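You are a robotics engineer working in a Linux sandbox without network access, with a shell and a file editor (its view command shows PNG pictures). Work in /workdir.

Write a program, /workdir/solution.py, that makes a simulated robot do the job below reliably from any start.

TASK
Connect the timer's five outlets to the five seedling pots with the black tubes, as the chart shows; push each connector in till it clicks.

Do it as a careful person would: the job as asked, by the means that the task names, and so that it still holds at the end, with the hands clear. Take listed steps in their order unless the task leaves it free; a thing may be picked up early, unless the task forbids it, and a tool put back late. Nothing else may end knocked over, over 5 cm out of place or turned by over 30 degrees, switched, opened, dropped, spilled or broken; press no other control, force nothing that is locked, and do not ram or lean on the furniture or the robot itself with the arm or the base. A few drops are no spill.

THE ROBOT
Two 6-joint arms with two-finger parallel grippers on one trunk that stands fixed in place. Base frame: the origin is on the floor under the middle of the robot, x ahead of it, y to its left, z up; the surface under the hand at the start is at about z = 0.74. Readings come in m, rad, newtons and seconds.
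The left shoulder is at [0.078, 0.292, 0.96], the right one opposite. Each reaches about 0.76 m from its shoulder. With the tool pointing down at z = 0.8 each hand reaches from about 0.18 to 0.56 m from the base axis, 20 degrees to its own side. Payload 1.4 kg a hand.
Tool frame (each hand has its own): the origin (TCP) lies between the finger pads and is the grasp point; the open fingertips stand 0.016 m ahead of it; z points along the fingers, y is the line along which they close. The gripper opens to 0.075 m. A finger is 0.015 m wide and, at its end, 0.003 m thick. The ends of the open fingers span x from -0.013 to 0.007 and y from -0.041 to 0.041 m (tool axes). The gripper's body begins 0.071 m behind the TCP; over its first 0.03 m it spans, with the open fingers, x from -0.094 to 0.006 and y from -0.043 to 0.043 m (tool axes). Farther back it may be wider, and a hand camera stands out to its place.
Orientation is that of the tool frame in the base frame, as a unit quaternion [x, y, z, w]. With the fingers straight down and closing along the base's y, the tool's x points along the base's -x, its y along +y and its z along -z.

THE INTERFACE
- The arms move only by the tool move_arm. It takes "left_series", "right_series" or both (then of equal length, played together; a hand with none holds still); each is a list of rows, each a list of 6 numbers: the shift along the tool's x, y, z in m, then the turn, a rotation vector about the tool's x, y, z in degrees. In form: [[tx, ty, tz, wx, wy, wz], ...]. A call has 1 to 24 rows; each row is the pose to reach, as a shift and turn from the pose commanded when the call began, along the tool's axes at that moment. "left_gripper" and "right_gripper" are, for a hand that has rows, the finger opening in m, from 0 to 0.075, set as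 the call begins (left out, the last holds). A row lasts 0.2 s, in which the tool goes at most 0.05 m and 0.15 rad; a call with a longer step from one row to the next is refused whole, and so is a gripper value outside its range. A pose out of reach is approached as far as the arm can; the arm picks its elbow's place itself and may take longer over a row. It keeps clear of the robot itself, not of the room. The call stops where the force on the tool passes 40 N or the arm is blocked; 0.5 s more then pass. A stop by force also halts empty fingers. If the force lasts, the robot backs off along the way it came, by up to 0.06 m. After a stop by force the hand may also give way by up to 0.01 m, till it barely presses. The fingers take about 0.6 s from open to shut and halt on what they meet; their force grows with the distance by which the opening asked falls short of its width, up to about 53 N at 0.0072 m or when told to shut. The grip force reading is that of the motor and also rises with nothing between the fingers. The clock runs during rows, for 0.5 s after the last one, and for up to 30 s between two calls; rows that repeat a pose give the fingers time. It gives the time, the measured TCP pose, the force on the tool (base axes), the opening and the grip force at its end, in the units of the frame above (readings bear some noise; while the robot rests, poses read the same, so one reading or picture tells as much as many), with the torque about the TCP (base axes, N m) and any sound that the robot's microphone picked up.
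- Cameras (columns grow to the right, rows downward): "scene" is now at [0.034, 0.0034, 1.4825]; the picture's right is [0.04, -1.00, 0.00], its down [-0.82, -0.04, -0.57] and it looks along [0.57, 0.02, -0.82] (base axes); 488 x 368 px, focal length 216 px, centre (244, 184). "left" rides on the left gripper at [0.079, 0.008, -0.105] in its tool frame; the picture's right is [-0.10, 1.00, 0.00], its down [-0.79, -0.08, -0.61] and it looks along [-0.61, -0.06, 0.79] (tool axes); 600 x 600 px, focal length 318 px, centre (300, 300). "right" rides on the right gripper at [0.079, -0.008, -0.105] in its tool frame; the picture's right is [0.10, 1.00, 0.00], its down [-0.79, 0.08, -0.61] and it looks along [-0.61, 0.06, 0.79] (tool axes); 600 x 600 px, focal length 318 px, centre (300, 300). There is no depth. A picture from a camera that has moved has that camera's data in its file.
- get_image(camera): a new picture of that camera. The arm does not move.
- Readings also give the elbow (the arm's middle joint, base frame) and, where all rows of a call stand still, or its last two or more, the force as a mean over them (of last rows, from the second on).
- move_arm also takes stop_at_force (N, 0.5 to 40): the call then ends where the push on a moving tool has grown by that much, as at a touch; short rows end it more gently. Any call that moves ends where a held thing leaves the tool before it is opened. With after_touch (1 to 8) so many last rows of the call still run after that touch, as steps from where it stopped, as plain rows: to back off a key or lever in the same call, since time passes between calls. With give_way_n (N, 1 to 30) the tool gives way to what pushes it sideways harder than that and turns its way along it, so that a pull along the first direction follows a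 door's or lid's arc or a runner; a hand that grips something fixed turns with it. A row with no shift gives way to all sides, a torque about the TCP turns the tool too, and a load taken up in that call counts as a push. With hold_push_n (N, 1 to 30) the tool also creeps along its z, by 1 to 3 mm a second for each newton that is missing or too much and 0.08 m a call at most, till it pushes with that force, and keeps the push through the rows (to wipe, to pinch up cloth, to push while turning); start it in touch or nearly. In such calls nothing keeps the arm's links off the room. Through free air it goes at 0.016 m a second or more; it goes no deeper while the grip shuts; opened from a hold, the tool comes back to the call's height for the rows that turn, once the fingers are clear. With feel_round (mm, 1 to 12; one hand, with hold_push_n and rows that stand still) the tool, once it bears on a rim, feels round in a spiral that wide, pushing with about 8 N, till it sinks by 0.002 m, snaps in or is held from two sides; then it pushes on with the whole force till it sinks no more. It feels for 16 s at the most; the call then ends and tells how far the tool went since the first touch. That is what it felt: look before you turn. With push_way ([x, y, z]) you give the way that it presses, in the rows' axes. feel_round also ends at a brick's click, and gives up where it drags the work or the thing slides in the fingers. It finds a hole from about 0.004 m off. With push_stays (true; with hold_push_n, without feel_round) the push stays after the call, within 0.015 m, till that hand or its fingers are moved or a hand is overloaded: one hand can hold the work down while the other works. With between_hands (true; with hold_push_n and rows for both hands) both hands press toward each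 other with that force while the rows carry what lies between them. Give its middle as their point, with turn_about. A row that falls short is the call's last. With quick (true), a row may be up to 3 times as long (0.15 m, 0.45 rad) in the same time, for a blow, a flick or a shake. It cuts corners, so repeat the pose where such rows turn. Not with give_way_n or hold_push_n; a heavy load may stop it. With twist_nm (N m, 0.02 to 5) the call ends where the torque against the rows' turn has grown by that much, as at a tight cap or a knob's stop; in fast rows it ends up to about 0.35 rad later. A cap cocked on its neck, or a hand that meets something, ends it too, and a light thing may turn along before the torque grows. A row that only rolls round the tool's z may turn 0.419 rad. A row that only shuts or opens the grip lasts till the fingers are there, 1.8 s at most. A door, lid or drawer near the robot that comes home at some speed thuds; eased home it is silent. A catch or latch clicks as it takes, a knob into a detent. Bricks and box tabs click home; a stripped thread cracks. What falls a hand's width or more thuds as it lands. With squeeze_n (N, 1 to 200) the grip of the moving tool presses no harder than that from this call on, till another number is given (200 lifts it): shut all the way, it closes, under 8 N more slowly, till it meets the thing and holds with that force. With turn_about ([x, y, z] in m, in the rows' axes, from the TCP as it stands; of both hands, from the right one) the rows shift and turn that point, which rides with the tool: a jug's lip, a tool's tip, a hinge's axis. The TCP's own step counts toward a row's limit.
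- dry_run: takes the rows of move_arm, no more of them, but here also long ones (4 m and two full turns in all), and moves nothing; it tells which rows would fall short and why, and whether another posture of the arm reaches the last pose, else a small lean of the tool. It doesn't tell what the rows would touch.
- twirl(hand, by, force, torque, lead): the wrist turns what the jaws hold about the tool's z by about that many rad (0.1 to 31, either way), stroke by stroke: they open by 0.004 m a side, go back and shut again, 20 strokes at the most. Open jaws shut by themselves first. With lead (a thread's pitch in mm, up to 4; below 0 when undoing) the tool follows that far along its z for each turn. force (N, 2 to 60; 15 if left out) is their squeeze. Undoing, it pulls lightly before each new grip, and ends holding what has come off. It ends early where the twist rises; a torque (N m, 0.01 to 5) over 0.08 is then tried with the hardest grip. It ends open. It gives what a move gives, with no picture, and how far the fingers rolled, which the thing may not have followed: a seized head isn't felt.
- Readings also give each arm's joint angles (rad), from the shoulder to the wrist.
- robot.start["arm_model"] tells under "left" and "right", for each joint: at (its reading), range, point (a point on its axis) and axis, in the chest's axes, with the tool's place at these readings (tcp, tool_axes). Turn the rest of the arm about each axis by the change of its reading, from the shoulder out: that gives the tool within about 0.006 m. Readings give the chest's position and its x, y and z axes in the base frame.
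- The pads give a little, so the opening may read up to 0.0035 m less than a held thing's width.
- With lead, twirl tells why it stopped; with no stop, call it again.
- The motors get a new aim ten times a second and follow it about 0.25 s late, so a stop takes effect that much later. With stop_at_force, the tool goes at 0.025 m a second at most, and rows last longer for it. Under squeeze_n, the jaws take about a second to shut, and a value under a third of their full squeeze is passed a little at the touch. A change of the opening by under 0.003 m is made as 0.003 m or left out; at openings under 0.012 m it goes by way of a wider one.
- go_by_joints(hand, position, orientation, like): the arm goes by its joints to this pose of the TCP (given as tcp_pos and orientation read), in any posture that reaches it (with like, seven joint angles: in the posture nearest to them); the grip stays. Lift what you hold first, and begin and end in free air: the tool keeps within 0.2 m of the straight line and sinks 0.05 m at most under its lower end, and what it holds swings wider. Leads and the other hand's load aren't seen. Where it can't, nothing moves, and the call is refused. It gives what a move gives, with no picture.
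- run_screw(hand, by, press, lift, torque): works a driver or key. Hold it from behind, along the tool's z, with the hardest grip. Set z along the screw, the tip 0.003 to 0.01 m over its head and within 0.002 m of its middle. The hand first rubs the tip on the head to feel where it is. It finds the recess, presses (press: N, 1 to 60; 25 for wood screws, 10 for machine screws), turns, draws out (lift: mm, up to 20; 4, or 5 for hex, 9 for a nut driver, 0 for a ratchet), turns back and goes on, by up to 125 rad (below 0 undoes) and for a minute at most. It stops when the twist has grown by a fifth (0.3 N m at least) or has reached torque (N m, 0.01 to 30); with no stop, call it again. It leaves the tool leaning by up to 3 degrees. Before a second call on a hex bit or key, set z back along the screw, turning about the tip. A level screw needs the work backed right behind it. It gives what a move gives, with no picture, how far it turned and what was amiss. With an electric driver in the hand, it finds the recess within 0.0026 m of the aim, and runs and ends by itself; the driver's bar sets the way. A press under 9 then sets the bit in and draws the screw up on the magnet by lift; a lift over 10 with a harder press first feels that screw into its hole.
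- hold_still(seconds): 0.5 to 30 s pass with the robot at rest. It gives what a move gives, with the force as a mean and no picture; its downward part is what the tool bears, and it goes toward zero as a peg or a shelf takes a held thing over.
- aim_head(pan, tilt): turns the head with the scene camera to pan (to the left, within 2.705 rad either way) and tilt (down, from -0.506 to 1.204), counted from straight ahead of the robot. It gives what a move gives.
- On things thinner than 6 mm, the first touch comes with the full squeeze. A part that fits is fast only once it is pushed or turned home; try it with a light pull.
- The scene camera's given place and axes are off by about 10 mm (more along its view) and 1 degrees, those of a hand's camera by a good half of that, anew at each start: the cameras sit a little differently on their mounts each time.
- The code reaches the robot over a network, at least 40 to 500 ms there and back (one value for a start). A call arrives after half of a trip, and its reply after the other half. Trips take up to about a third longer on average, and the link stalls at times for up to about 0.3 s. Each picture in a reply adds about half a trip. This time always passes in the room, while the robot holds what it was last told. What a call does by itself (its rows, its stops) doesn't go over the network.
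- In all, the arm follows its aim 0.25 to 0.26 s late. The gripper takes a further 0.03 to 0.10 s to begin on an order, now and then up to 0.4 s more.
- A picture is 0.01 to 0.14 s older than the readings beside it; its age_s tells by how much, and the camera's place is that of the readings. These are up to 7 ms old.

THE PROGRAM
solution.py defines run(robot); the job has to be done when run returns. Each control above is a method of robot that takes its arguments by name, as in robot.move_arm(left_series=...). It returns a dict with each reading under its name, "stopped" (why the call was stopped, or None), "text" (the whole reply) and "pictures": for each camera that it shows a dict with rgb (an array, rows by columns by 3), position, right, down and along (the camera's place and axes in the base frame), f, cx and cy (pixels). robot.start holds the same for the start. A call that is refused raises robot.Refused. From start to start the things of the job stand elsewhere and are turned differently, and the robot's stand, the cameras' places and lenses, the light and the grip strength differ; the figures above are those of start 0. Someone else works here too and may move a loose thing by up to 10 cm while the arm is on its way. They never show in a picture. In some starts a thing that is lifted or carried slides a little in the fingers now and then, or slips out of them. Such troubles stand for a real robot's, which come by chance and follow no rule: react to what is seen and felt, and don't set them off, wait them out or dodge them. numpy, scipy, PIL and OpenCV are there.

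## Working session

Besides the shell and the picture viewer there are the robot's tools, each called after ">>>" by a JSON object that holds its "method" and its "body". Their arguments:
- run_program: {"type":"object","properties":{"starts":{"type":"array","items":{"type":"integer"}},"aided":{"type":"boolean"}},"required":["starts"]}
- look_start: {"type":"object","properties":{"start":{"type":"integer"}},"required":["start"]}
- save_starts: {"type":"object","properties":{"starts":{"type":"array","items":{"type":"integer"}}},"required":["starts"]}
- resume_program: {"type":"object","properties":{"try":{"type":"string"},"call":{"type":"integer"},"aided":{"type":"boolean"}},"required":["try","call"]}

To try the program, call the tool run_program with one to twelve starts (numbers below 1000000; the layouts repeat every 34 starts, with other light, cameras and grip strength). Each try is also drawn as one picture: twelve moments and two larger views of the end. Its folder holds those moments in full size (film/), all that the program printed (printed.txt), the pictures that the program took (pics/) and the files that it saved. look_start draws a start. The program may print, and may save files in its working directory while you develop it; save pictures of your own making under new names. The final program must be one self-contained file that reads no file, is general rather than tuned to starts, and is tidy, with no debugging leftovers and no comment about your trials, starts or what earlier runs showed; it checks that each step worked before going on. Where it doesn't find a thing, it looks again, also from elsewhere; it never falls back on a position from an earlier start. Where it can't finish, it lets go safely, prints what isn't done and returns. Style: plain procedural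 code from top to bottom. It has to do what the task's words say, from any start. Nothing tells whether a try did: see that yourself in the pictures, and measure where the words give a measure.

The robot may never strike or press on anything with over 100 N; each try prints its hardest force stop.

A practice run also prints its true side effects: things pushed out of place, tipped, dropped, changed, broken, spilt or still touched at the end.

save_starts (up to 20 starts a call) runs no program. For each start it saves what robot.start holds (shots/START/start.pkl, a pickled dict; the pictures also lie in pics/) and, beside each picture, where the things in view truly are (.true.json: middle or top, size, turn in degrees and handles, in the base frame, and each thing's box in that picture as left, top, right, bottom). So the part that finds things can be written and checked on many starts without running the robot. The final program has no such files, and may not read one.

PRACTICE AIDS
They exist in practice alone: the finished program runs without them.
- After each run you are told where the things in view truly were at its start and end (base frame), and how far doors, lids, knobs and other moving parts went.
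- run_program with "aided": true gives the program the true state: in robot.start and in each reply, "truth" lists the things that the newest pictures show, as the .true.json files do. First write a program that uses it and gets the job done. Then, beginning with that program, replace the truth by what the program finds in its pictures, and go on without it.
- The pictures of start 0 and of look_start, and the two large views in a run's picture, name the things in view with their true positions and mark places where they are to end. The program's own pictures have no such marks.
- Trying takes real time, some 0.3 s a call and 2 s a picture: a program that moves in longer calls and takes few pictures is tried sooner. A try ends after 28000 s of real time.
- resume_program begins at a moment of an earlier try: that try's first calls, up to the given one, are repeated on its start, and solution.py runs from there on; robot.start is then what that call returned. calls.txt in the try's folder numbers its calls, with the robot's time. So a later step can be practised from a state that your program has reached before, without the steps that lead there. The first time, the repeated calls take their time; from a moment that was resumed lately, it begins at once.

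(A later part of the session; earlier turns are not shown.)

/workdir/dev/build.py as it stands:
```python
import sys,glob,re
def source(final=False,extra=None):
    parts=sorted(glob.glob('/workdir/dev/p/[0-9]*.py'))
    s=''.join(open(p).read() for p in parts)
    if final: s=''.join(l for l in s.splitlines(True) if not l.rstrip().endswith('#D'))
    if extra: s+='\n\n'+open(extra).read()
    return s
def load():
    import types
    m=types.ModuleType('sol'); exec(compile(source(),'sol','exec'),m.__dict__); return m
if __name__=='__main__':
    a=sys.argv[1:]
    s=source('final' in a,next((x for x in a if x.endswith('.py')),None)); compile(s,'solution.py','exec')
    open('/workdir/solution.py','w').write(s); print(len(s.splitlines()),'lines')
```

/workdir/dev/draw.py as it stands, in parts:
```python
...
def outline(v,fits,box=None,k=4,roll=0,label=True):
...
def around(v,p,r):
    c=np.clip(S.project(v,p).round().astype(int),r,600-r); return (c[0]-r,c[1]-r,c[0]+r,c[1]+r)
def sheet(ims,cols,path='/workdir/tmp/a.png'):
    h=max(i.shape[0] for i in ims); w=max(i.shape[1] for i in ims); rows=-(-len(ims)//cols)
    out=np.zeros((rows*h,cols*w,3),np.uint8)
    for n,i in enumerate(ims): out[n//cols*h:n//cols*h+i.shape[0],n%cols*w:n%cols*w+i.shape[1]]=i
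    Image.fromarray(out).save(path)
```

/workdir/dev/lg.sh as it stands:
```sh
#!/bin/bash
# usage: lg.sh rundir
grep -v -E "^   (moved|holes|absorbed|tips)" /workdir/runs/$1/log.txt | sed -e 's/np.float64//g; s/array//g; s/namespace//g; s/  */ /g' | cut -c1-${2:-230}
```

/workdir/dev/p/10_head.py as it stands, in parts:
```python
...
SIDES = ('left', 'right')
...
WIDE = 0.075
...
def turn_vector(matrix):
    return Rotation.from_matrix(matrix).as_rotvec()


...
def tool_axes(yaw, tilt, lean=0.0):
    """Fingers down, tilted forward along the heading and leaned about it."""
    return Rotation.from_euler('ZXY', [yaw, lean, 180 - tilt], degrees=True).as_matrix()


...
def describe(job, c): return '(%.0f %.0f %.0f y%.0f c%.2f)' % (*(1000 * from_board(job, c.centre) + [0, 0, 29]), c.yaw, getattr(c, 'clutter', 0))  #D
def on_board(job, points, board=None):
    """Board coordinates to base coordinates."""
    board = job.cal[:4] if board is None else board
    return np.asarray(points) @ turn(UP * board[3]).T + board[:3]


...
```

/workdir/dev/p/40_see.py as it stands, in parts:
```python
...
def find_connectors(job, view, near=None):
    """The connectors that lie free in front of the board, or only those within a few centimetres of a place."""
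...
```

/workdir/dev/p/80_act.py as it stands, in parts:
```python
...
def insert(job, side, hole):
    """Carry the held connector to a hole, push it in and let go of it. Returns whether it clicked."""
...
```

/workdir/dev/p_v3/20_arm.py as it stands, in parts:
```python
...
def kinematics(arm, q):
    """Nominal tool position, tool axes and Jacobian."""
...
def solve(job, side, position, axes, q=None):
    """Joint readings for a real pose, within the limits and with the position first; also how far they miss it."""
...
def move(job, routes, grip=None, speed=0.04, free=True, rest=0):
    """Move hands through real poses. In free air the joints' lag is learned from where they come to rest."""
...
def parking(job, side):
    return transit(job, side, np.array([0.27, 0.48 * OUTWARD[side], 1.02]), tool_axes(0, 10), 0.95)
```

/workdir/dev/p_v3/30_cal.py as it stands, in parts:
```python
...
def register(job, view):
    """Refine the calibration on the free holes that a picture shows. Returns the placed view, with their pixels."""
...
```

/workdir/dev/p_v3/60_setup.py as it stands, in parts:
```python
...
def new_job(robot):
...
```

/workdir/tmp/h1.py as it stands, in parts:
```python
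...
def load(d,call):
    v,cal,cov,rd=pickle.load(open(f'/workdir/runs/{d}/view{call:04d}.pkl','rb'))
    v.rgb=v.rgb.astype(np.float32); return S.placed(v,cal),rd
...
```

>>> {"method": "run_program", "body": {"starts": [0,2,5], "aided": true}}

```text
start 0: the program ran to its end; ended at 551 s after 327 calls; force stops 0; side effects: none; picture: runs/021_start0/film.png
truly, at the start (base frame, m): drip tube middle [0.294, 0.009, 0.743]; tube connector middle [0.294, 0.263, 0.746], turned 0.0 degrees; tube connector middle [0.295, -0.245, 0.746], turned -180.0 degrees; drip tube middle [0.336, 0.051, 0.743]; tube connector middle [0.34, 0.305, 0.746], turned -1.0 degrees; tube connector middle [0.332, -0.203, 0.746], turned 179.0 degrees; drip tube middle [0.381, 0.158, 0.744]; tube connector middle [0.384, 0.411, 0.746], turned 2.0 degrees; tube connector middle [0.379, -0.095, 0.746], turned -177.0 degrees; drip tube middle [0.391, 0.062, 0.743]; tube connector middle [0.355, 0.313, 0.746], turned 10.0 degrees; tube connector middle [0.408, -0.191, 0.746], turned -177.0 degrees; drip tube middle [0.462, 0.083, 0.743]; tube connector middle [0.445, 0.336, 0.746], turned 4.0 degrees; tube connector middle [0.48, -0.171, 0.746], turned -176.0 degrees
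truly, at the end (base frame, m): drip tube middle [0.287, 0.013, 0.743]; tube connector middle [0.292, 0.266, 0.746], turned -8.0 degrees; tube connector middle [0.295, -0.24, 0.746], turned -180.0 degrees; drip tube middle [0.328, 0.053, 0.743]; tube connector middle [0.341, 0.307, 0.746], turned -5.0 degrees; tube connector middle [0.331, -0.201, 0.746], turned -177.0 degrees; drip tube middle [0.375, -0.039, 0.764]; tube connector middle [0.492, -0.16, 0.807], turned -91.0 degrees; tube connector middle [0.492, 0.09, 0.776], turned -90.0 degrees; drip tube middle [0.375, -0.116, 0.77]; tube connector middle [0.492, -0.245, 0.808], turned -90.0 degrees; tube connector middle [0.492, 0.018, 0.776], turned -90.0 degrees; drip tube middle [0.373, 0.239, 0.767]; tube connector middle [0.492, 0.34, 0.808], turned -90.0 degrees; tube connector middle [0.492, 0.126, 0.776], turned -89.0 degrees; brown sampler box lid flap middle [0.445, 0.613, 0.741], turned to 0.0 degrees (shut 90.0, open 0.0)
truly, parts that move: brown sampler box lid flap turns from 90 (shut) to 0 (open) degrees: 0 at the start, 0 to 0 on the way, 0 at the end; brown sampler box right lid wing turns from 90 (shut) to 0 (open) degrees: 0 at the start, 0 to 0 on the way, -0 at the end; brown sampler box lid turns from 90 (shut) to 0 (open) degrees: 0 at the start, 0 to 0 on the way, 0 at the end; brown sampler box left lid wing turns from 90 (shut) to 0 (open) degrees: 0 at the start, 0 to 0 on the way, 0 at the end; brown sampler box right back ear turns from 90 (shut) to 0 (open) degrees: 0 at the start, 0 to 0 on the way, 0 at the end
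All five lines are connected.
plugged 6 time 545.9

start 2: the program ran to its end; ended at 384 s after 247 calls; force stops 1, the hardest at 40 N; side effects: none; picture: runs/021_start2/film.png
truly, at the start (base frame, m): drip tube middle [0.231, -0.133, 0.743]; tube connector middle [0.24, 0.121, 0.746], turned -2.0 degrees; tube connector middle [0.221, -0.386, 0.746], turned 178.0 degrees; drip tube middle [0.287, 0.022, 0.744]; tube connector middle [0.301, 0.274, 0.746], turned 6.0 degrees; tube connector middle [0.275, -0.229, 0.746], turned -174.0 degrees; drip tube middle [0.29, -0.051, 0.743]; tube connector middle [0.28, 0.203, 0.746], turned 0.0 degrees; tube connector middle [0.303, -0.304, 0.746], turned -177.0 degrees; drip tube middle [0.351, -0.069, 0.743]; tube connector middle [0.343, 0.185, 0.746], turned 2.0 degrees; tube connector middle [0.359, -0.323, 0.746], turned -178.0 degrees; drip tube middle [0.43, -0.029, 0.743]; tube connector middle [0.432, 0.225, 0.746], turned -1.0 degrees; tube connector middle [0.428, -0.283, 0.746], turned 179.0 degrees; brown sampler box lid flap middle [0.395, 0.463, 0.741], turned to 0.0 degrees (shut 90.0, open 0.0)
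truly, at the end (base frame, m): drip tube middle [0.227, -0.133, 0.743]; tube connector middle [0.241, 0.121, 0.746], turned -6.0 degrees; tube connector middle [0.221, -0.386, 0.746], turned 178.0 degrees; drip tube middle [0.323, -0.109, 0.767]; tube connector middle [0.442, -0.225, 0.808], turned -90.0 degrees; tube connector middle [0.442, 0.012, 0.776], turned -90.0 degrees; drip tube middle [0.319, 0.081, 0.767]; tube connector middle [0.442, -0.025, 0.776], turned -88.0 degrees; tube connector middle [0.442, 0.19, 0.808], turned -90.0 degrees; drip tube middle [0.309, 0.045, 0.749]; tube connector middle [0.442, -0.096, 0.776], turned -90.0 degrees; tube connector middle [0.335, 0.276, 0.746], turned -20.0 degrees; drip tube middle [0.43, -0.029, 0.743]; tube connector middle [0.432, 0.225, 0.746], turned -1.0 degrees; tube connector middle [0.428, -0.283, 0.746], turned 179.0 degrees; brown sampler box right lid wing middle [0.299, 0.561, 0.741], turned to 0.0 degrees (shut 90.0, open 0.0)
truly, parts that move: brown sampler box lid flap turns from 90 (shut) to 0 (open) degrees: 0 at the start, 0 to 0 on the way, -0 at the end; brown sampler box right lid wing turns from 90 (shut) to 0 (open) degrees: 0 at the start, 0 to 0 on the way, 0 at the end; brown sampler box lid turns from 90 (shut) to 0 (open) degrees: 0 at the start, 0 to 0 on the way, 0 at the end; brown sampler box right back ear turns from 90 (shut) to 0 (open) degrees: 0 at the start, 0 to 0 on the way, 0 at the end; brown sampler box back wall turns from 90 (shut) to 0 (open) degrees: -0 at the start, -0 to -0 on the way, -0 at the end; brown sampler box left lid wing turns from 90 (shut) to 0 (open) degrees: 0 at the start, 0 to 0 on the way, 0 at the end
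All five lines are connected.
plugged 5 time 379.4

start 5: the program ran to its end; ended at 425 s after 272 calls; force stops 0; side effects: none; picture: runs/021_start5/film.png
truly, at the start (base frame, m): drip tube middle [0.282, -0.029, 0.743]; tube connector middle [0.282, 0.225, 0.746], turned 0.0 degrees; tube connector middle [0.282, -0.283, 0.746], turned 180.0 degrees; drip tube middle [0.315, -0.105, 0.743]; tube connector middle [0.308, 0.149, 0.746], turned 2.0 degrees; tube connector middle [0.322, -0.359, 0.746], turned -179.0 degrees; drip tube middle [0.417, -0.188, 0.743]; tube connector middle [0.386, 0.062, 0.746], turned 1.0 degrees; tube connector middle [0.446, -0.44, 0.746], turned -176.0 degrees; drip tube middle [0.362, -0.086, 0.744]; tube connector middle [0.366, 0.167, 0.746], turned 0.0 degrees; tube connector middle [0.379, -0.339, 0.747], turned -170.0 degrees; drip tube middle [0.417, -0.149, 0.745]; tube connector middle [0.456, 0.1, 0.746], turned -1.0 degrees; tube connector middle [0.354, -0.394, 0.747], turned 176.0 degrees; brown sampler box lid flap middle [0.445, 0.463, 0.741], turned to 0.0 degrees (shut 90.0, open 0.0)
truly, at the end (base frame, m): drip tube middle [0.374, -0.184, 0.766]; tube connector middle [0.492, -0.31, 0.807], turned -91.0 degrees; tube connector middle [0.492, -0.06, 0.776], turned -90.0 degrees; drip tube middle [0.346, -0.111, 0.752]; tube connector middle [0.413, -0.302, 0.747], turned -131.0 degrees; tube connector middle [0.492, 0.012, 0.776], turned -90.0 degrees; drip tube middle [0.369, -0.007, 0.762]; tube connector middle [0.492, -0.097, 0.776], turned -89.0 degrees; tube connector middle [0.491, 0.105, 0.807], turned -90.0 degrees; drip tube middle [0.377, -0.08, 0.744];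 tube connector middle [0.365, 0.174, 0.746], turned 0.0 degrees; tube connector middle [0.393, -0.333, 0.746], turned -180.0 degrees; drip tube middle [0.399, -0.089, 0.761]; tube connector middle [0.474, 0.128, 0.747], turned 156.0 degrees; tube connector middle [0.492, -0.225, 0.807], turned -87.0 degrees; brown sampler box right lid wing middle [0.349, 0.561, 0.742], turned to 0.0 degrees (shut 90.0, open 0.0)
truly, parts that move: brown sampler box lid flap turns from 90 (shut) to 0 (open) degrees: 0 at the start, 0 to 0 on the way, -0 at the end; brown sampler box right lid wing turns from 90 (shut) to 0 (open) degrees: 0 at the start, 0 to 0 on the way, 0 at the end; brown sampler box lid turns from 90 (shut) to 0 (open) degrees: 0 at the start, 0 to 0 on the way, 0 at the end
All five lines are connected.
plugged 6 time 420.6
```

```bash
cd /workdir; for s in 0 2 5; do echo "=== $s"; dev/lg.sh 021_start$s 215 | grep -v -E "seated|stroke|snap'|touch|push|held| grip|SURVEY|hardest press of base, trunk or arm so far: [0-9]+ N'\]$|follow|PROBE start|hover \(" | sed 's/PROBE//; s/\.0)/)/g; s/[(,]//g'; done
```

```text
=== 0
board score 0.64665663 0.53 0.07999999999999996
HANDS ['l' 'lr' 'lr' 'lr' 'lr' 'l' 'l' 'lr' 'r' 'r'] [0.498 0.0955 0.7752 0.0108]
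PICK -211 172 -0 y91 c0.06) left -15 36.0 0 call 29
PICK -151 222 1 y100 c0.09) left -15 36.0 0 call 42
 hover None call 44
PICK -60 245 0 y95 c0.08) left 0 36.0 0 call 46
 out [-204 -336 6) -180) -55 554 60) -2) -44 52 6) -178)]
 hang [-25 608 517) -43) -60 524 23) 139)]
SPOT [-124.6 392.4 -29.3]
 top [-81 443 515) -53) -67 504 22) 129)]
 half [-57 125 410) -72) -55 322 10) 122)]
 down [-60 -69 107) -91) -54 304 6) -22)]
INSERT left 3 t 102.6 call 66
 in [-7 -42 36) -90) -45 305 6) -34)]
PICK -122 321 1 y92 c0.09) left 0 36.0 0 call 85
INSERT left 6 t 151.3 call 95
 done [-8 159 68) -90) -117 -203 7) -171) -57 280 6) -33)]
PICK -167 214 2 y83 c0.26) left 0 36.0 0 call 113
PICK -63 286 1 y56 c0.10) left 0 36.0 0 call 126
 out [-135 219 6) 7) -15 -25 35) -133) -62 475 29) -7)]
 hang [-72 558 20) 132) -25 607 513) -44)]
SPOT [-126.1 464.6 -29.5]
 top [-78 548 21) 131) -82 522 515) -46)]
 half [-119 393 12) 141) -57 196 411) -68)]
 down [-106 374 8) 3) -60 2 110) -90)]
INSERT left 1 t 237.2 call 146
 in [-100 375 6) -7) -7 30 36) -90)]
PICK -106 381 1 y82 c0.08) left 0 36.0 0 call 164
INSERT left 5 t 284.1 call 174
 done [-7 244 68) -90)]
PICK -122 -197 1 y-77 c0.13) right 15 36.0 0 call 194
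 call 205 t 343.0 ['heard: pop']
 out [-86 -56 7) -13) -124 -558 57) 177)]
 hang [-96 -618 19) 91) -84 -604 515) -98)]
SPOT [-115.1 -381.5 -29.5]
 top [-119 -443 17) 113) -69 -410 520) -69)]
 half [-126 -331 10) 151) -44 -143 398) -77)]
 down [-119 -327 6) -180) -49 28 109) -91)]
INSERT right 2 t 357.9 call 214
 in [-117 -333 6) -166) -7 -6 36) -91)]
PICK -123 -328 0 y-74 c0.06) right 0 36.0 0 call 233
INSERT right 8 t 402.8 call 243
 done [-7 -256 68) -90)]
PICK -97 -282 -0 y-82 c0.05) right 0 36.0 0 call 260
 out [-120 -57 6) 4) -97 -558 61) 179)]
 hang [-87 -530 19) 56) -56 -601 514) -121)]
SPOT [-114.1 -503.8 -29.5]
 top [-91 -521 21) 62) -77 -551 523) -116)]
 half [-104 -448 10) 64) -48 -233 408) -103)]
 down [-99 -434 6) -166) -59 -45 109) -90)]
INSERT right 4 t 467.1 call 280
 in [-90 -436 6) -161) -6 -78 36) -90)]
PICK -96 -432 -1 y-69 c0.57) right 0 36.0 0 call 297
INSERT right 9 t 510.4 call 307
 done []
=== 2
board score 0.6150681 0.44999999999999996 -0.05600000000000005
HANDS ['lr' 'lr' 'lr' 'lr' 'lr' 'l' 'lr' 'r' 'r' 'r'] [ 0.4627 -0.0634 0.7752 -0.0086]
PICK -216 181 1 y88 c0.08) left -30 36.0 10 call 29
 call 32 t 46.8 ["left hand out of reach approached as far as the arm can: row 1 row 1: the arm would meet the robot's body; short by 0.011 m and 0.017 rad)"]
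PICK -114 244 3 y91 c0.13) left -15 36.0 0 call 35
 out [-113 563 62) 1) -127 61 6) 178)]
 hang [-76 600 520) -56) -112 507 21) 126)]
SPOT [-117.6 394.5 -29.1]
 top [-84 428 525) -81) -110 478 21) 97)]
 half [-62 118 407) -86) -139 336 11) 78)]
 down [-74 -67 105) -90) -136 322 6) -10)]
INSERT left 3 t 77.9 call 55
 in [-20 -33 36) -90) -129 323 6) -17)]
PICK -154 336 2 y89 c0.10) left 0 36.0 0 call 75
INSERT left 6 t 121.8 call 85
 done [-21 168 68) -91) -184 -193 6) -158) -125 330 6) -22)]
PICK -175 263 2 y88 c0.13) left -15 36.0 0 call 102
 out [-172 561 63) -1) -203 60 6) -176) -124 344 6) -30)]
 hang [-144 604 519) -47) -186 539 20) 133)]
SPOT [-117.6 466.8 -29.2]
 top [-83 510 515) -66) -176 530 20) 117)]
 half [-62 195 412) -78) -156 402 11) 113)]
 down [-71 5 109) -91) -151 392 6) -11)]
INSERT left 1 t 180.6 call 122
 in [-21 39 36) -91) -145 391 6) -16)]
PICK -138 389 1 y73 c0.11) left 0 36.0 0 call 139
INSERT left 5 t 220.6 call 149
 done [-21 252 68) -91)]
PICK -177 -196 2 y-66 c0.09) right 0 36.0 0 call 166
 call 177 t 266.1 ['heard: pop']
 out [-164 -53 6) -14) -182 -555 57) -179) -128 338 6) -20)]
 hang [-145 -565 18) 44) -160 -616 512) -145)]
SPOT [-121.9 -357. -29.1]
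 top [-117 -432 11) 60) -88 -408 515) -116)]
 half [-136 -295 12) 66) -66 -87 412) -103)]
 down [-129 -280 7) -176) -71 107 111) -90)]
INSERT right 0 t 280.1 call 186
 in [-124 -281 6) -159) -21 75 36) -90)]
PICK -116 -283 1 y-68 c0.08) right 0 36.0 0 call 209
INSERT right 7 t 335.2 call 219
 done [-21 -162 68) -90)]
PICK -233 -326 1 y-92 c0.08) right 0 36.0 0 call 236
 call 243 t 374.8 ['stopped in row 1 right hand): the force on the tool passed its limit at 40 N the readings are from after the stop); the commanded pose is now the measured one']
=== 5
board score 0.58091545 0.514 -0.06400000000000006
HANDS ['lr' 'lr' 'lr' 'lr' 'lr' 'l' 'lr' 'r' 'r' 'r'] [ 0.51 -0.0621 0.7752 0.0002]
PICK -119 121 1 y91 c0.08) left -30 36.0 0 call 29
 out [-123 566 55) 7) -100 63 6) -177)]
 hang [-83 607 520) -76) -66 539 23) 101)]
SPOT [-120.3 393.7 -29.1]
 top [-77 435 526) -99) -81 493 26) 76)]
 half [-54 120 409) -94) -109 336 11) 46)]
 down [-64 -66 108) -85) -107 315 7) -14)]
INSERT left 3 t 71.9 call 49
 in [-19 -34 37) -88) -103 316 6) -15)]
PICK -98 313 1 y74 c0.08) left 0 36.0 0 call 66
INSERT left 6 t 111.3 call 76
 done [-203 208 6) -10) -19 168 68) -91)]
PICK -46 164 -0 y73 c0.17) left -30 36.0 -10 call 93
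PICK -197 204 1 y81 c0.07) left -15 36.0 0 call 106
 out [-202 304 6) -8) -198 -201 6) -172) -42 163 6) -29)]
 hang []
SPOT [-120.7 466. -29.1]
 top []
 half []
 down []
INSERT left 1 t 186.0 call 127
 LOST left
 in []
PICK -192 -204 1 y-83 c0.07) right 0 36.0 0 call 135
 out [-220 -50 6) 4) -192 -552 59) -179)]
 hang [-184 -560 20) 34) -169 -612 516) -145)]
SPOT [-119.5 -357.8 -29.2]
 top [-142 -412 20) 61) -87 -404 517) -116)]
 half [-132 -302 11) 71) -64 -85 413) -103)]
 down [-139 -293 11) -165) -72 107 112) -90)]
INSERT right 0 t 228.9 call 155
 in [-137 -296 7) -158) -20 74 36) -90)]
PICK -150 -331 -0 y-98 c0.23) right 0 36.0 0 call 174
INSERT right 7 t 277.2 call 184
 call 185 t 282.6 ['heard: thud']
 done [-98 -241 7) -131) -147 235 6) 0) -119 -272 6) 179) -38 189 7) 155) -20 -164 67) -87)]
PICK -223 -223 -0 y-89 c0.06) right 0 36.0 0 call 201
 out [-238 -52 6) 2) -226 -555 58) 179)]
 hang [-198 -536 19) 29) -203 -614 510) -149)]
SPOT [-118.5 -380.5 -29.2]
 top [-162 -489 20) 62) -88 -429 515) -121)]
 half [-156 -335 10) 38) -67 -146 405) -106)]
 down [-149 -332 6) -170) -72 33 111) -91)]
INSERT right 2 t 337.2 call 221
 in [-142 -332 6) -143) -20 2 36) -90)]
PICK -135 -334 -0 y-52 c0.07) right -15 36.0 0 call 239
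INSERT right 8 t 379.0 call 249
 done [-20 -248 67) -91)]
PICK -111 -272 0 y-89 c0.08) right 0 36.0 0 call 267
 hover None call 269
```

```bash
cd /workdir; grep -A14 "PICK (-233 -326" runs/021_start2/log.txt | grep -v -E "holes|absorbed" | cut -c1-200; echo; grep -A9 "PICK (-197 204" runs/021_start5/log.txt | grep -v -E "holes|absorbed" | cut -c1-200; sed -n '116,121p' runs/021_start5/calls.txt | cut -c1-200; echo; grep -A12 "PICK (-63 286" runs/021_start0/log.txt | grep -v -E "holes|absorbed" | cut -c1-200; python3 - <<'E'
import pickle
for c in (237,238,239):
    try:
        v,cal,cov,r=pickle.load(open('runs/021_start2/view%04d.pkl'%c,'rb')); print(c,r['right_joint angles'],r['right_wrist_force'],r['right_tcp_pos'])
    except Exception as e: pass
E
```

```text
PICK (-233 -326 1 y-92 c0.08) right 0 36.0 0 call 236
   moved right call 237 t 369.2 err [ 0.9 -1.5  0.2] surprise [-10.  -0.  -3.  -4.  -2. -10.] [-1  1  1 -1  1  1]
   hover ('(-234 -329 -0 y-93 c0.03)', array([-0.8, -2.8, -0.9]), np.float64(0.42)) call 238
   call 243 t 374.8 ['stopped in row 1 (right hand): the force on the tool passed its limit at 40 N (the readings are from after the stop); the commanded pose is now the measured one']
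   moved left call 247 t 384.1 err [ 2.  -2.   2.8] surprise [  4.  -2. -10.   7.  -8.   6.] [-1  1 -1  1 -1 -1]
   moved right call 247 t 384.1 err [ 0.6  0.6 -0.1] surprise [ 0.  3. -4.  3. -3. -0.] [-1  1 -1  1 -1 -1]

PICK (-197 204 1 y81 c0.07) left -15 36.0 0 call 106
   moved left call 107 t 159.8 err [-2.6 -0.7 -1.2] surprise [ 7. -4. 11. -6. -4. 12.] [ 1  1  1 -1 -1  1]
   hover ('(-199 203 -0 y80 c0.44)', array([-2. , -1.3, -0.8]), np.float64(0.72)) call 108
   grip 0.0124 at [ 1.  -0.7 -0.1]
   held ahead -1.0 aside -0.4 above -0.4 score 0.71 call 116
   call 117 t 170.3 ['stopped in row 6 (left hand): the held thing left the tool; the commanded pose is now the measured one']
PROBE out [((-202, 304, 6), -8.0), ((-198, -201, 6), -172.0), ((-42, 163, 6), -29.0)]
PROBE hang []
116 168.6 s get_image
117 170.3 s move_arm
118 171.9 s hold_still
119 172.1 s get_image
120 176.6 s move_arm
121 176.8 s get_image

PICK (-63 286 1 y56 c0.10) left 0 36.0 0 call 126
   moved left call 127 t 209.8 err [ 0.3 -0.1  0.2] surprise [ 2.  2. -6.  7.  1. -1.] [-1  1  1 -1 -1 -1]
   hover ('(-60 289 -0 y57 c0.33)', array([ 1.8,  2.8, -0.9]), np.float64(0.71)) call 128
   grip 0.0126 at [0.3 0.7 0.2]
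   held ahead -0.3 aside -0.2 above -1.6 score 0.65 call 136
PROBE out [((-135, 219, 6), 7.0), ((-15, -25, 35), -133.0), ((-62, 475, 29), -7.0)]
PROBE hang [((-72, 558, 20), 132.0), ((-25, 607, 513), -44.0)]
SPOT [-126.1  464.6  -29.5]
PROBE top [((-78, 548, 21), 131.0), ((-82, 522, 515), -46.0)]
PROBE half [((-119, 393, 12), 141.0), ((-57, 196, 411), -68.0)]
PROBE down [((-106, 374, 8), 3.0), ((-60, 2, 110), -90.0)]
238 [-0.058, -0.199, 0.0, 2.665, 0.672, 2.224, 1.517] [-0.9, 0.2, 0.1] [0.2222, -0.3757, 0.8321]
```

```bash
cd /workdir; cat > tmp/hv.py <<'E'
import sys; sys.path.insert(0,'/workdir/dev'); sys.path.insert(0,'/workdir/tmp')
from draw import *
import glob,re
def setup(r,c):
    v,cal,cov,rd=pickle.load(open('/workdir/runs/%s/view%04d.pkl'%(r,c),'rb')); v.rgb=v.rgb.astype(np.float32)
    job=NS(cal=cal,cov=cov,plugged=set(),reading=rd)
    S.note=lambda *a:None
    v=S.register(job,v)
    return job,v
if __name__=='__main__':
  ims=[]
  for r,c,p in [('020_start0',210,(-152,175)),('020_start1',257,(-191,-261)),('020_start1',271,(-157,-65)),('020_start5',57,(-138,-261)),('020_start0',280,(-222,14)),('020_start2',103,(-171,109)),('021_start0',44,(-151,222)),('021_start5',269,(-111,-272))]:
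    job,v=setup(r,c); near=S.on_board(job,[p[0]/1000,p[1]/1000,-0.029])
    f=S.find_connectors(job,v,near)
    print(r,c,p,v.arm.gray.round(),[(S.describe(job,x),round(x.score,2),round(x.spill,2)) for x in f])
    box=around(v,near,60)
    im=outline(v,f,box,2.6 if 0 else 3); 
    o=cv2.resize(np.dstack([v.orange,v.orange*0.6,1-v.lit])[box[1]:box[3],box[0]:box[2]]*255,None,fx=3,fy=3)[::-1,::-1].astype(np.uint8)
    ims+=[im[30:-30,30:-30],o[30:-30,30:-30]]
  sheet(ims,4)
E
python3 tmp/hv.py | sed 's/np.float..//g'
```

```text
020_start0 210 (-152, 175) [131. 142. 135.] [('(-209 171 0 y90 c0.03)', (0.74), (0.03))]
020_start1 257 (-191, -261) [119. 121. 110.] []
020_start1 271 (-157, -65) [119. 121. 110.] []
020_start5 57 (-138, -261) [133. 132. 117.] [('(-124 -263 9 y-73 c0.35)', (0.42), (0.18)), ('(-179 -294 -0 y96 c0.11)', (0.39), (0.11))]
020_start0 280 (-222, 14) [127. 140. 132.] [('(-222 11 -0 y-94 c0.53)', (0.41), (0.04))]
020_start2 103 (-171, 109) [99. 98. 86.] [('(-169 106 0 y-85 c0.55)', (0.4), (0.05))]
021_start0 44 (-151, 222) [129. 139. 133.] [('(-208 174 0 y82 c0.03)', (0.85), (0.03)), ('(-162 175 39 y62 c0.85)', (0.48), (0.23))]
021_start5 269 (-111, -272) [144. 144. 127.] [('(-89 -243 -0 y-41 c0.68)', (0.39), (0.04))]
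```

View /workdir/tmp/a.png

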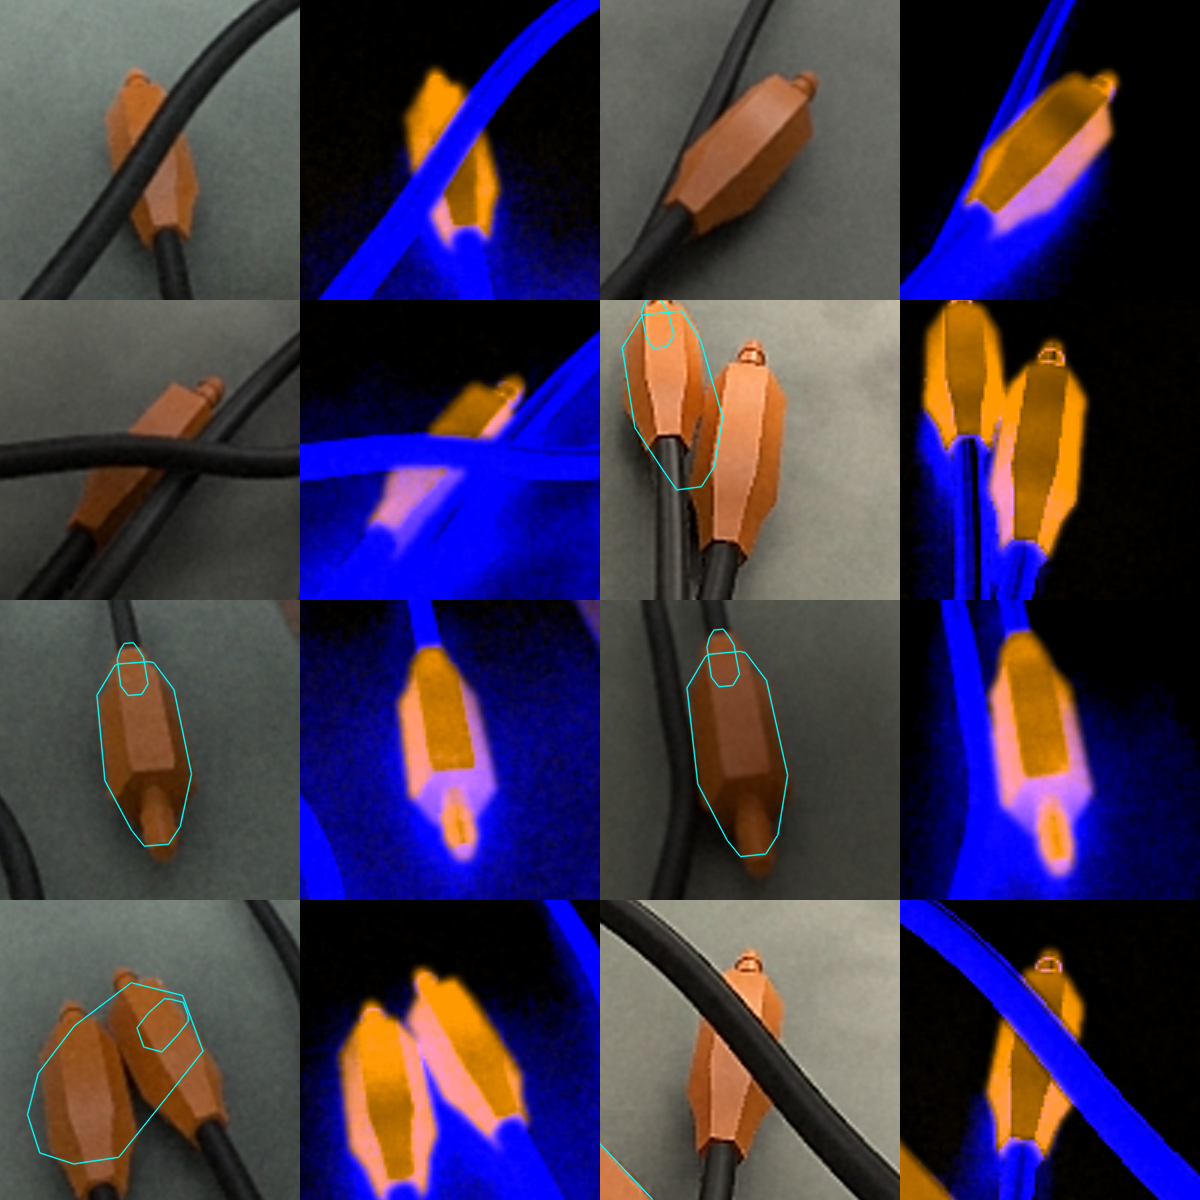

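```bash
cd /workdir; cat > dev/x_dry.py <<'E'
def run(robot):
    job = new_job(robot)
    move(job, {side: parking(job, side) for side in SIDES}, WIDE)
    out = []
    side = 'left'; arm = job.arms[side]
    move(job, {side: [(np.array([0.36, 0.25, 0.95]), tool_axes(0, 20))]})
    rng = np.random.default_rng(0)
    while len(out) < 420:
        p = np.array([rng.uniform(0.16, 0.34), rng.uniform(-0.25, 0.6), 0.755])
        yaw, tilt, lean = rng.choice([90, 90, -90]) + rng.uniform(-50, 50), rng.choice([36, 36, 12]), rng.choice([0, 0, -14, 14])
        axes = tool_axes(yaw, tilt, lean)
        q, e = solve(job, side, p, axes)
        if e > 0.002: continue
        origin, frame, _ = kinematics(arm, arm.command)
        rows = []
        for pos in (np.r_[p[:2], 0.88], p):
            rows.append([*map(float, (pos - origin) @ frame), *map(float, np.degrees(turn_vector(frame.T @ axes)))])
        try: text = robot.dry_run(left_series=rows)['text']
        except robot.Refused as r: text = 'REF ' + str(r)
        out.append((p, yaw, tilt, lean, q, text))
    pickle.dump(out, open('dry.pkl', 'wb'))
E
python3 dev/build.py dev/x_dry.py
```

```text
1158 lines
```

>>> {"method": "run_program", "body": {"starts": [2], "aided": true}}

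```text
start 2: the program ran to its end; ended at 66 s after 422 calls; force stops 0; side effects: none; picture: runs/022_start2/film.png
truly, at the start (base frame, m): drip tube middle [0.231, -0.133, 0.743]; tube connector middle [0.24, 0.121, 0.746], turned -2.0 degrees; tube connector middle [0.221, -0.386, 0.746], turned 178.0 degrees; drip tube middle [0.287, 0.022, 0.744]; tube connector middle [0.301, 0.274, 0.746], turned 6.0 degrees; tube connector middle [0.275, -0.229, 0.746], turned -174.0 degrees; drip tube middle [0.29, -0.051, 0.743]; tube connector middle [0.28, 0.203, 0.746], turned 0.0 degrees; tube connector middle [0.303, -0.304, 0.746], turned -177.0 degrees; drip tube middle [0.351, -0.069, 0.743]; tube connector middle [0.343, 0.185, 0.746], turned 2.0 degrees; tube connector middle [0.359, -0.323, 0.746], turned -178.0 degrees; drip tube middle [0.43, -0.029, 0.743]; tube connector middle [0.432, 0.225, 0.746], turned -1.0 degrees; tube connector middle [0.428, -0.283, 0.746], turned 179.0 degrees; brown sampler box lid flap middle [0.395, 0.463, 0.741], turned to 0.0 degrees (shut 90.0, open 0.0)
truly, at the end (base frame, m): drip tube middle [0.231, -0.133, 0.743]; tube connector middle [0.24, 0.121, 0.746], turned -2.0 degrees; tube connector middle [0.221, -0.386, 0.746], turned 178.0 degrees; drip tube middle [0.287, 0.022, 0.744]; tube connector middle [0.301, 0.274, 0.746], turned 6.0 degrees; tube connector middle [0.275, -0.229, 0.746], turned -174.0 degrees; drip tube middle [0.29, -0.051, 0.743]; tube connector middle [0.28, 0.203, 0.746], turned 0.0 degrees; tube connector middle [0.303, -0.304, 0.746], turned -177.0 degrees; drip tube middle [0.351, -0.069, 0.743]; tube connector middle [0.343, 0.185, 0.746], turned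 2.0 degrees; tube connector middle [0.359, -0.323, 0.746], turned -178.0 degrees; drip tube middle [0.43, -0.029, 0.743]; tube connector middle [0.432, 0.225, 0.746], turned -1.0 degrees; tube connector middle [0.428, -0.283, 0.746], turned 179.0 degrees; brown sampler box lid flap middle [0.395, 0.463, 0.741], turned to 0.0 degrees (shut 90.0, open 0.0)
truly, parts that move: brown sampler box lid flap turns from 90 (shut) to 0 (open) degrees: 0 at the start, 0 to 0 on the way, 0 at the end; brown sampler box right lid wing turns from 90 (shut) to 0 (open) degrees: 0 at the start, 0 to 0 on the way, 0 at the end
```

```bash
cd /workdir && ls && ls dev dev/p && wc -l dev/p/*.py && cat dev/build.py && cat dev/ed.py
```

```text
dev
pics
runs
shots
solution.py
start0
tmp
dev:
anchor.py
ba.py
ba2.py
base.py
base2.py
build.py
draw.py
ed.py
fingers.py
fitboard.py
fitkin.py
fitkin2.py
kin.py
lg.sh
ortho.py
ov.py
p
p_v1
p_v2
p_v3
sfm.py
stiff.py
x_collect.py
x_dry.py
x_hang.py

dev/p:
10_head.py
20_arm.py
30_cal.py
40_see.py
60_setup.py
70_plan.py
80_act.py
90_main.py
  111 dev/p/10_head.py
  176 dev/p/20_arm.py
  180 dev/p/30_cal.py
  135 dev/p/40_see.py
   34 dev/p/60_setup.py
  105 dev/p/70_plan.py
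  313 dev/p/80_act.py
   81 dev/p/90_main.py
 1135 total
import sys,glob,re
def source(final=False,extra=None):
    parts=sorted(glob.glob('/workdir/dev/p/[0-9]*.py'))
    s=''.join(open(p).read() for p in parts)
    if final: s=''.join(l for l in s.splitlines(True) if not l.rstrip().endswith('#D'))
    if extra: s+='\n\n'+open(extra).read()
    return s
def load():
    import types
    m=types.ModuleType('sol'); exec(compile(source(),'sol','exec'),m.__dict__); return m
if __name__=='__main__':
    a=sys.argv[1:]
    s=source('final' in a,next((x for x in a if x.endswith('.py')),None)); compile(s,'solution.py','exec')
    open('/workdir/solution.py','w').write(s); print(len(s.splitlines()),'lines')
import re
def sub(path, old, new, count=1):
    path='/workdir/dev/p/'+path; s=open(path).read(); assert old in s, (path, old[:60]); open(path,'w').write(s.replace(old,new,count))
def cut(path, name, new):
    path='/workdir/dev/p/'+path; s=open(path).read(); m=re.search(r'^def %s\(.*?(?=^\S)'%name, s+'#', re.S|re.M); assert m,name
    open(path,'w').write(s[:m.start()]+(new.strip('\n')+'\n\n\n' if new else '')+s[m.end():])
```

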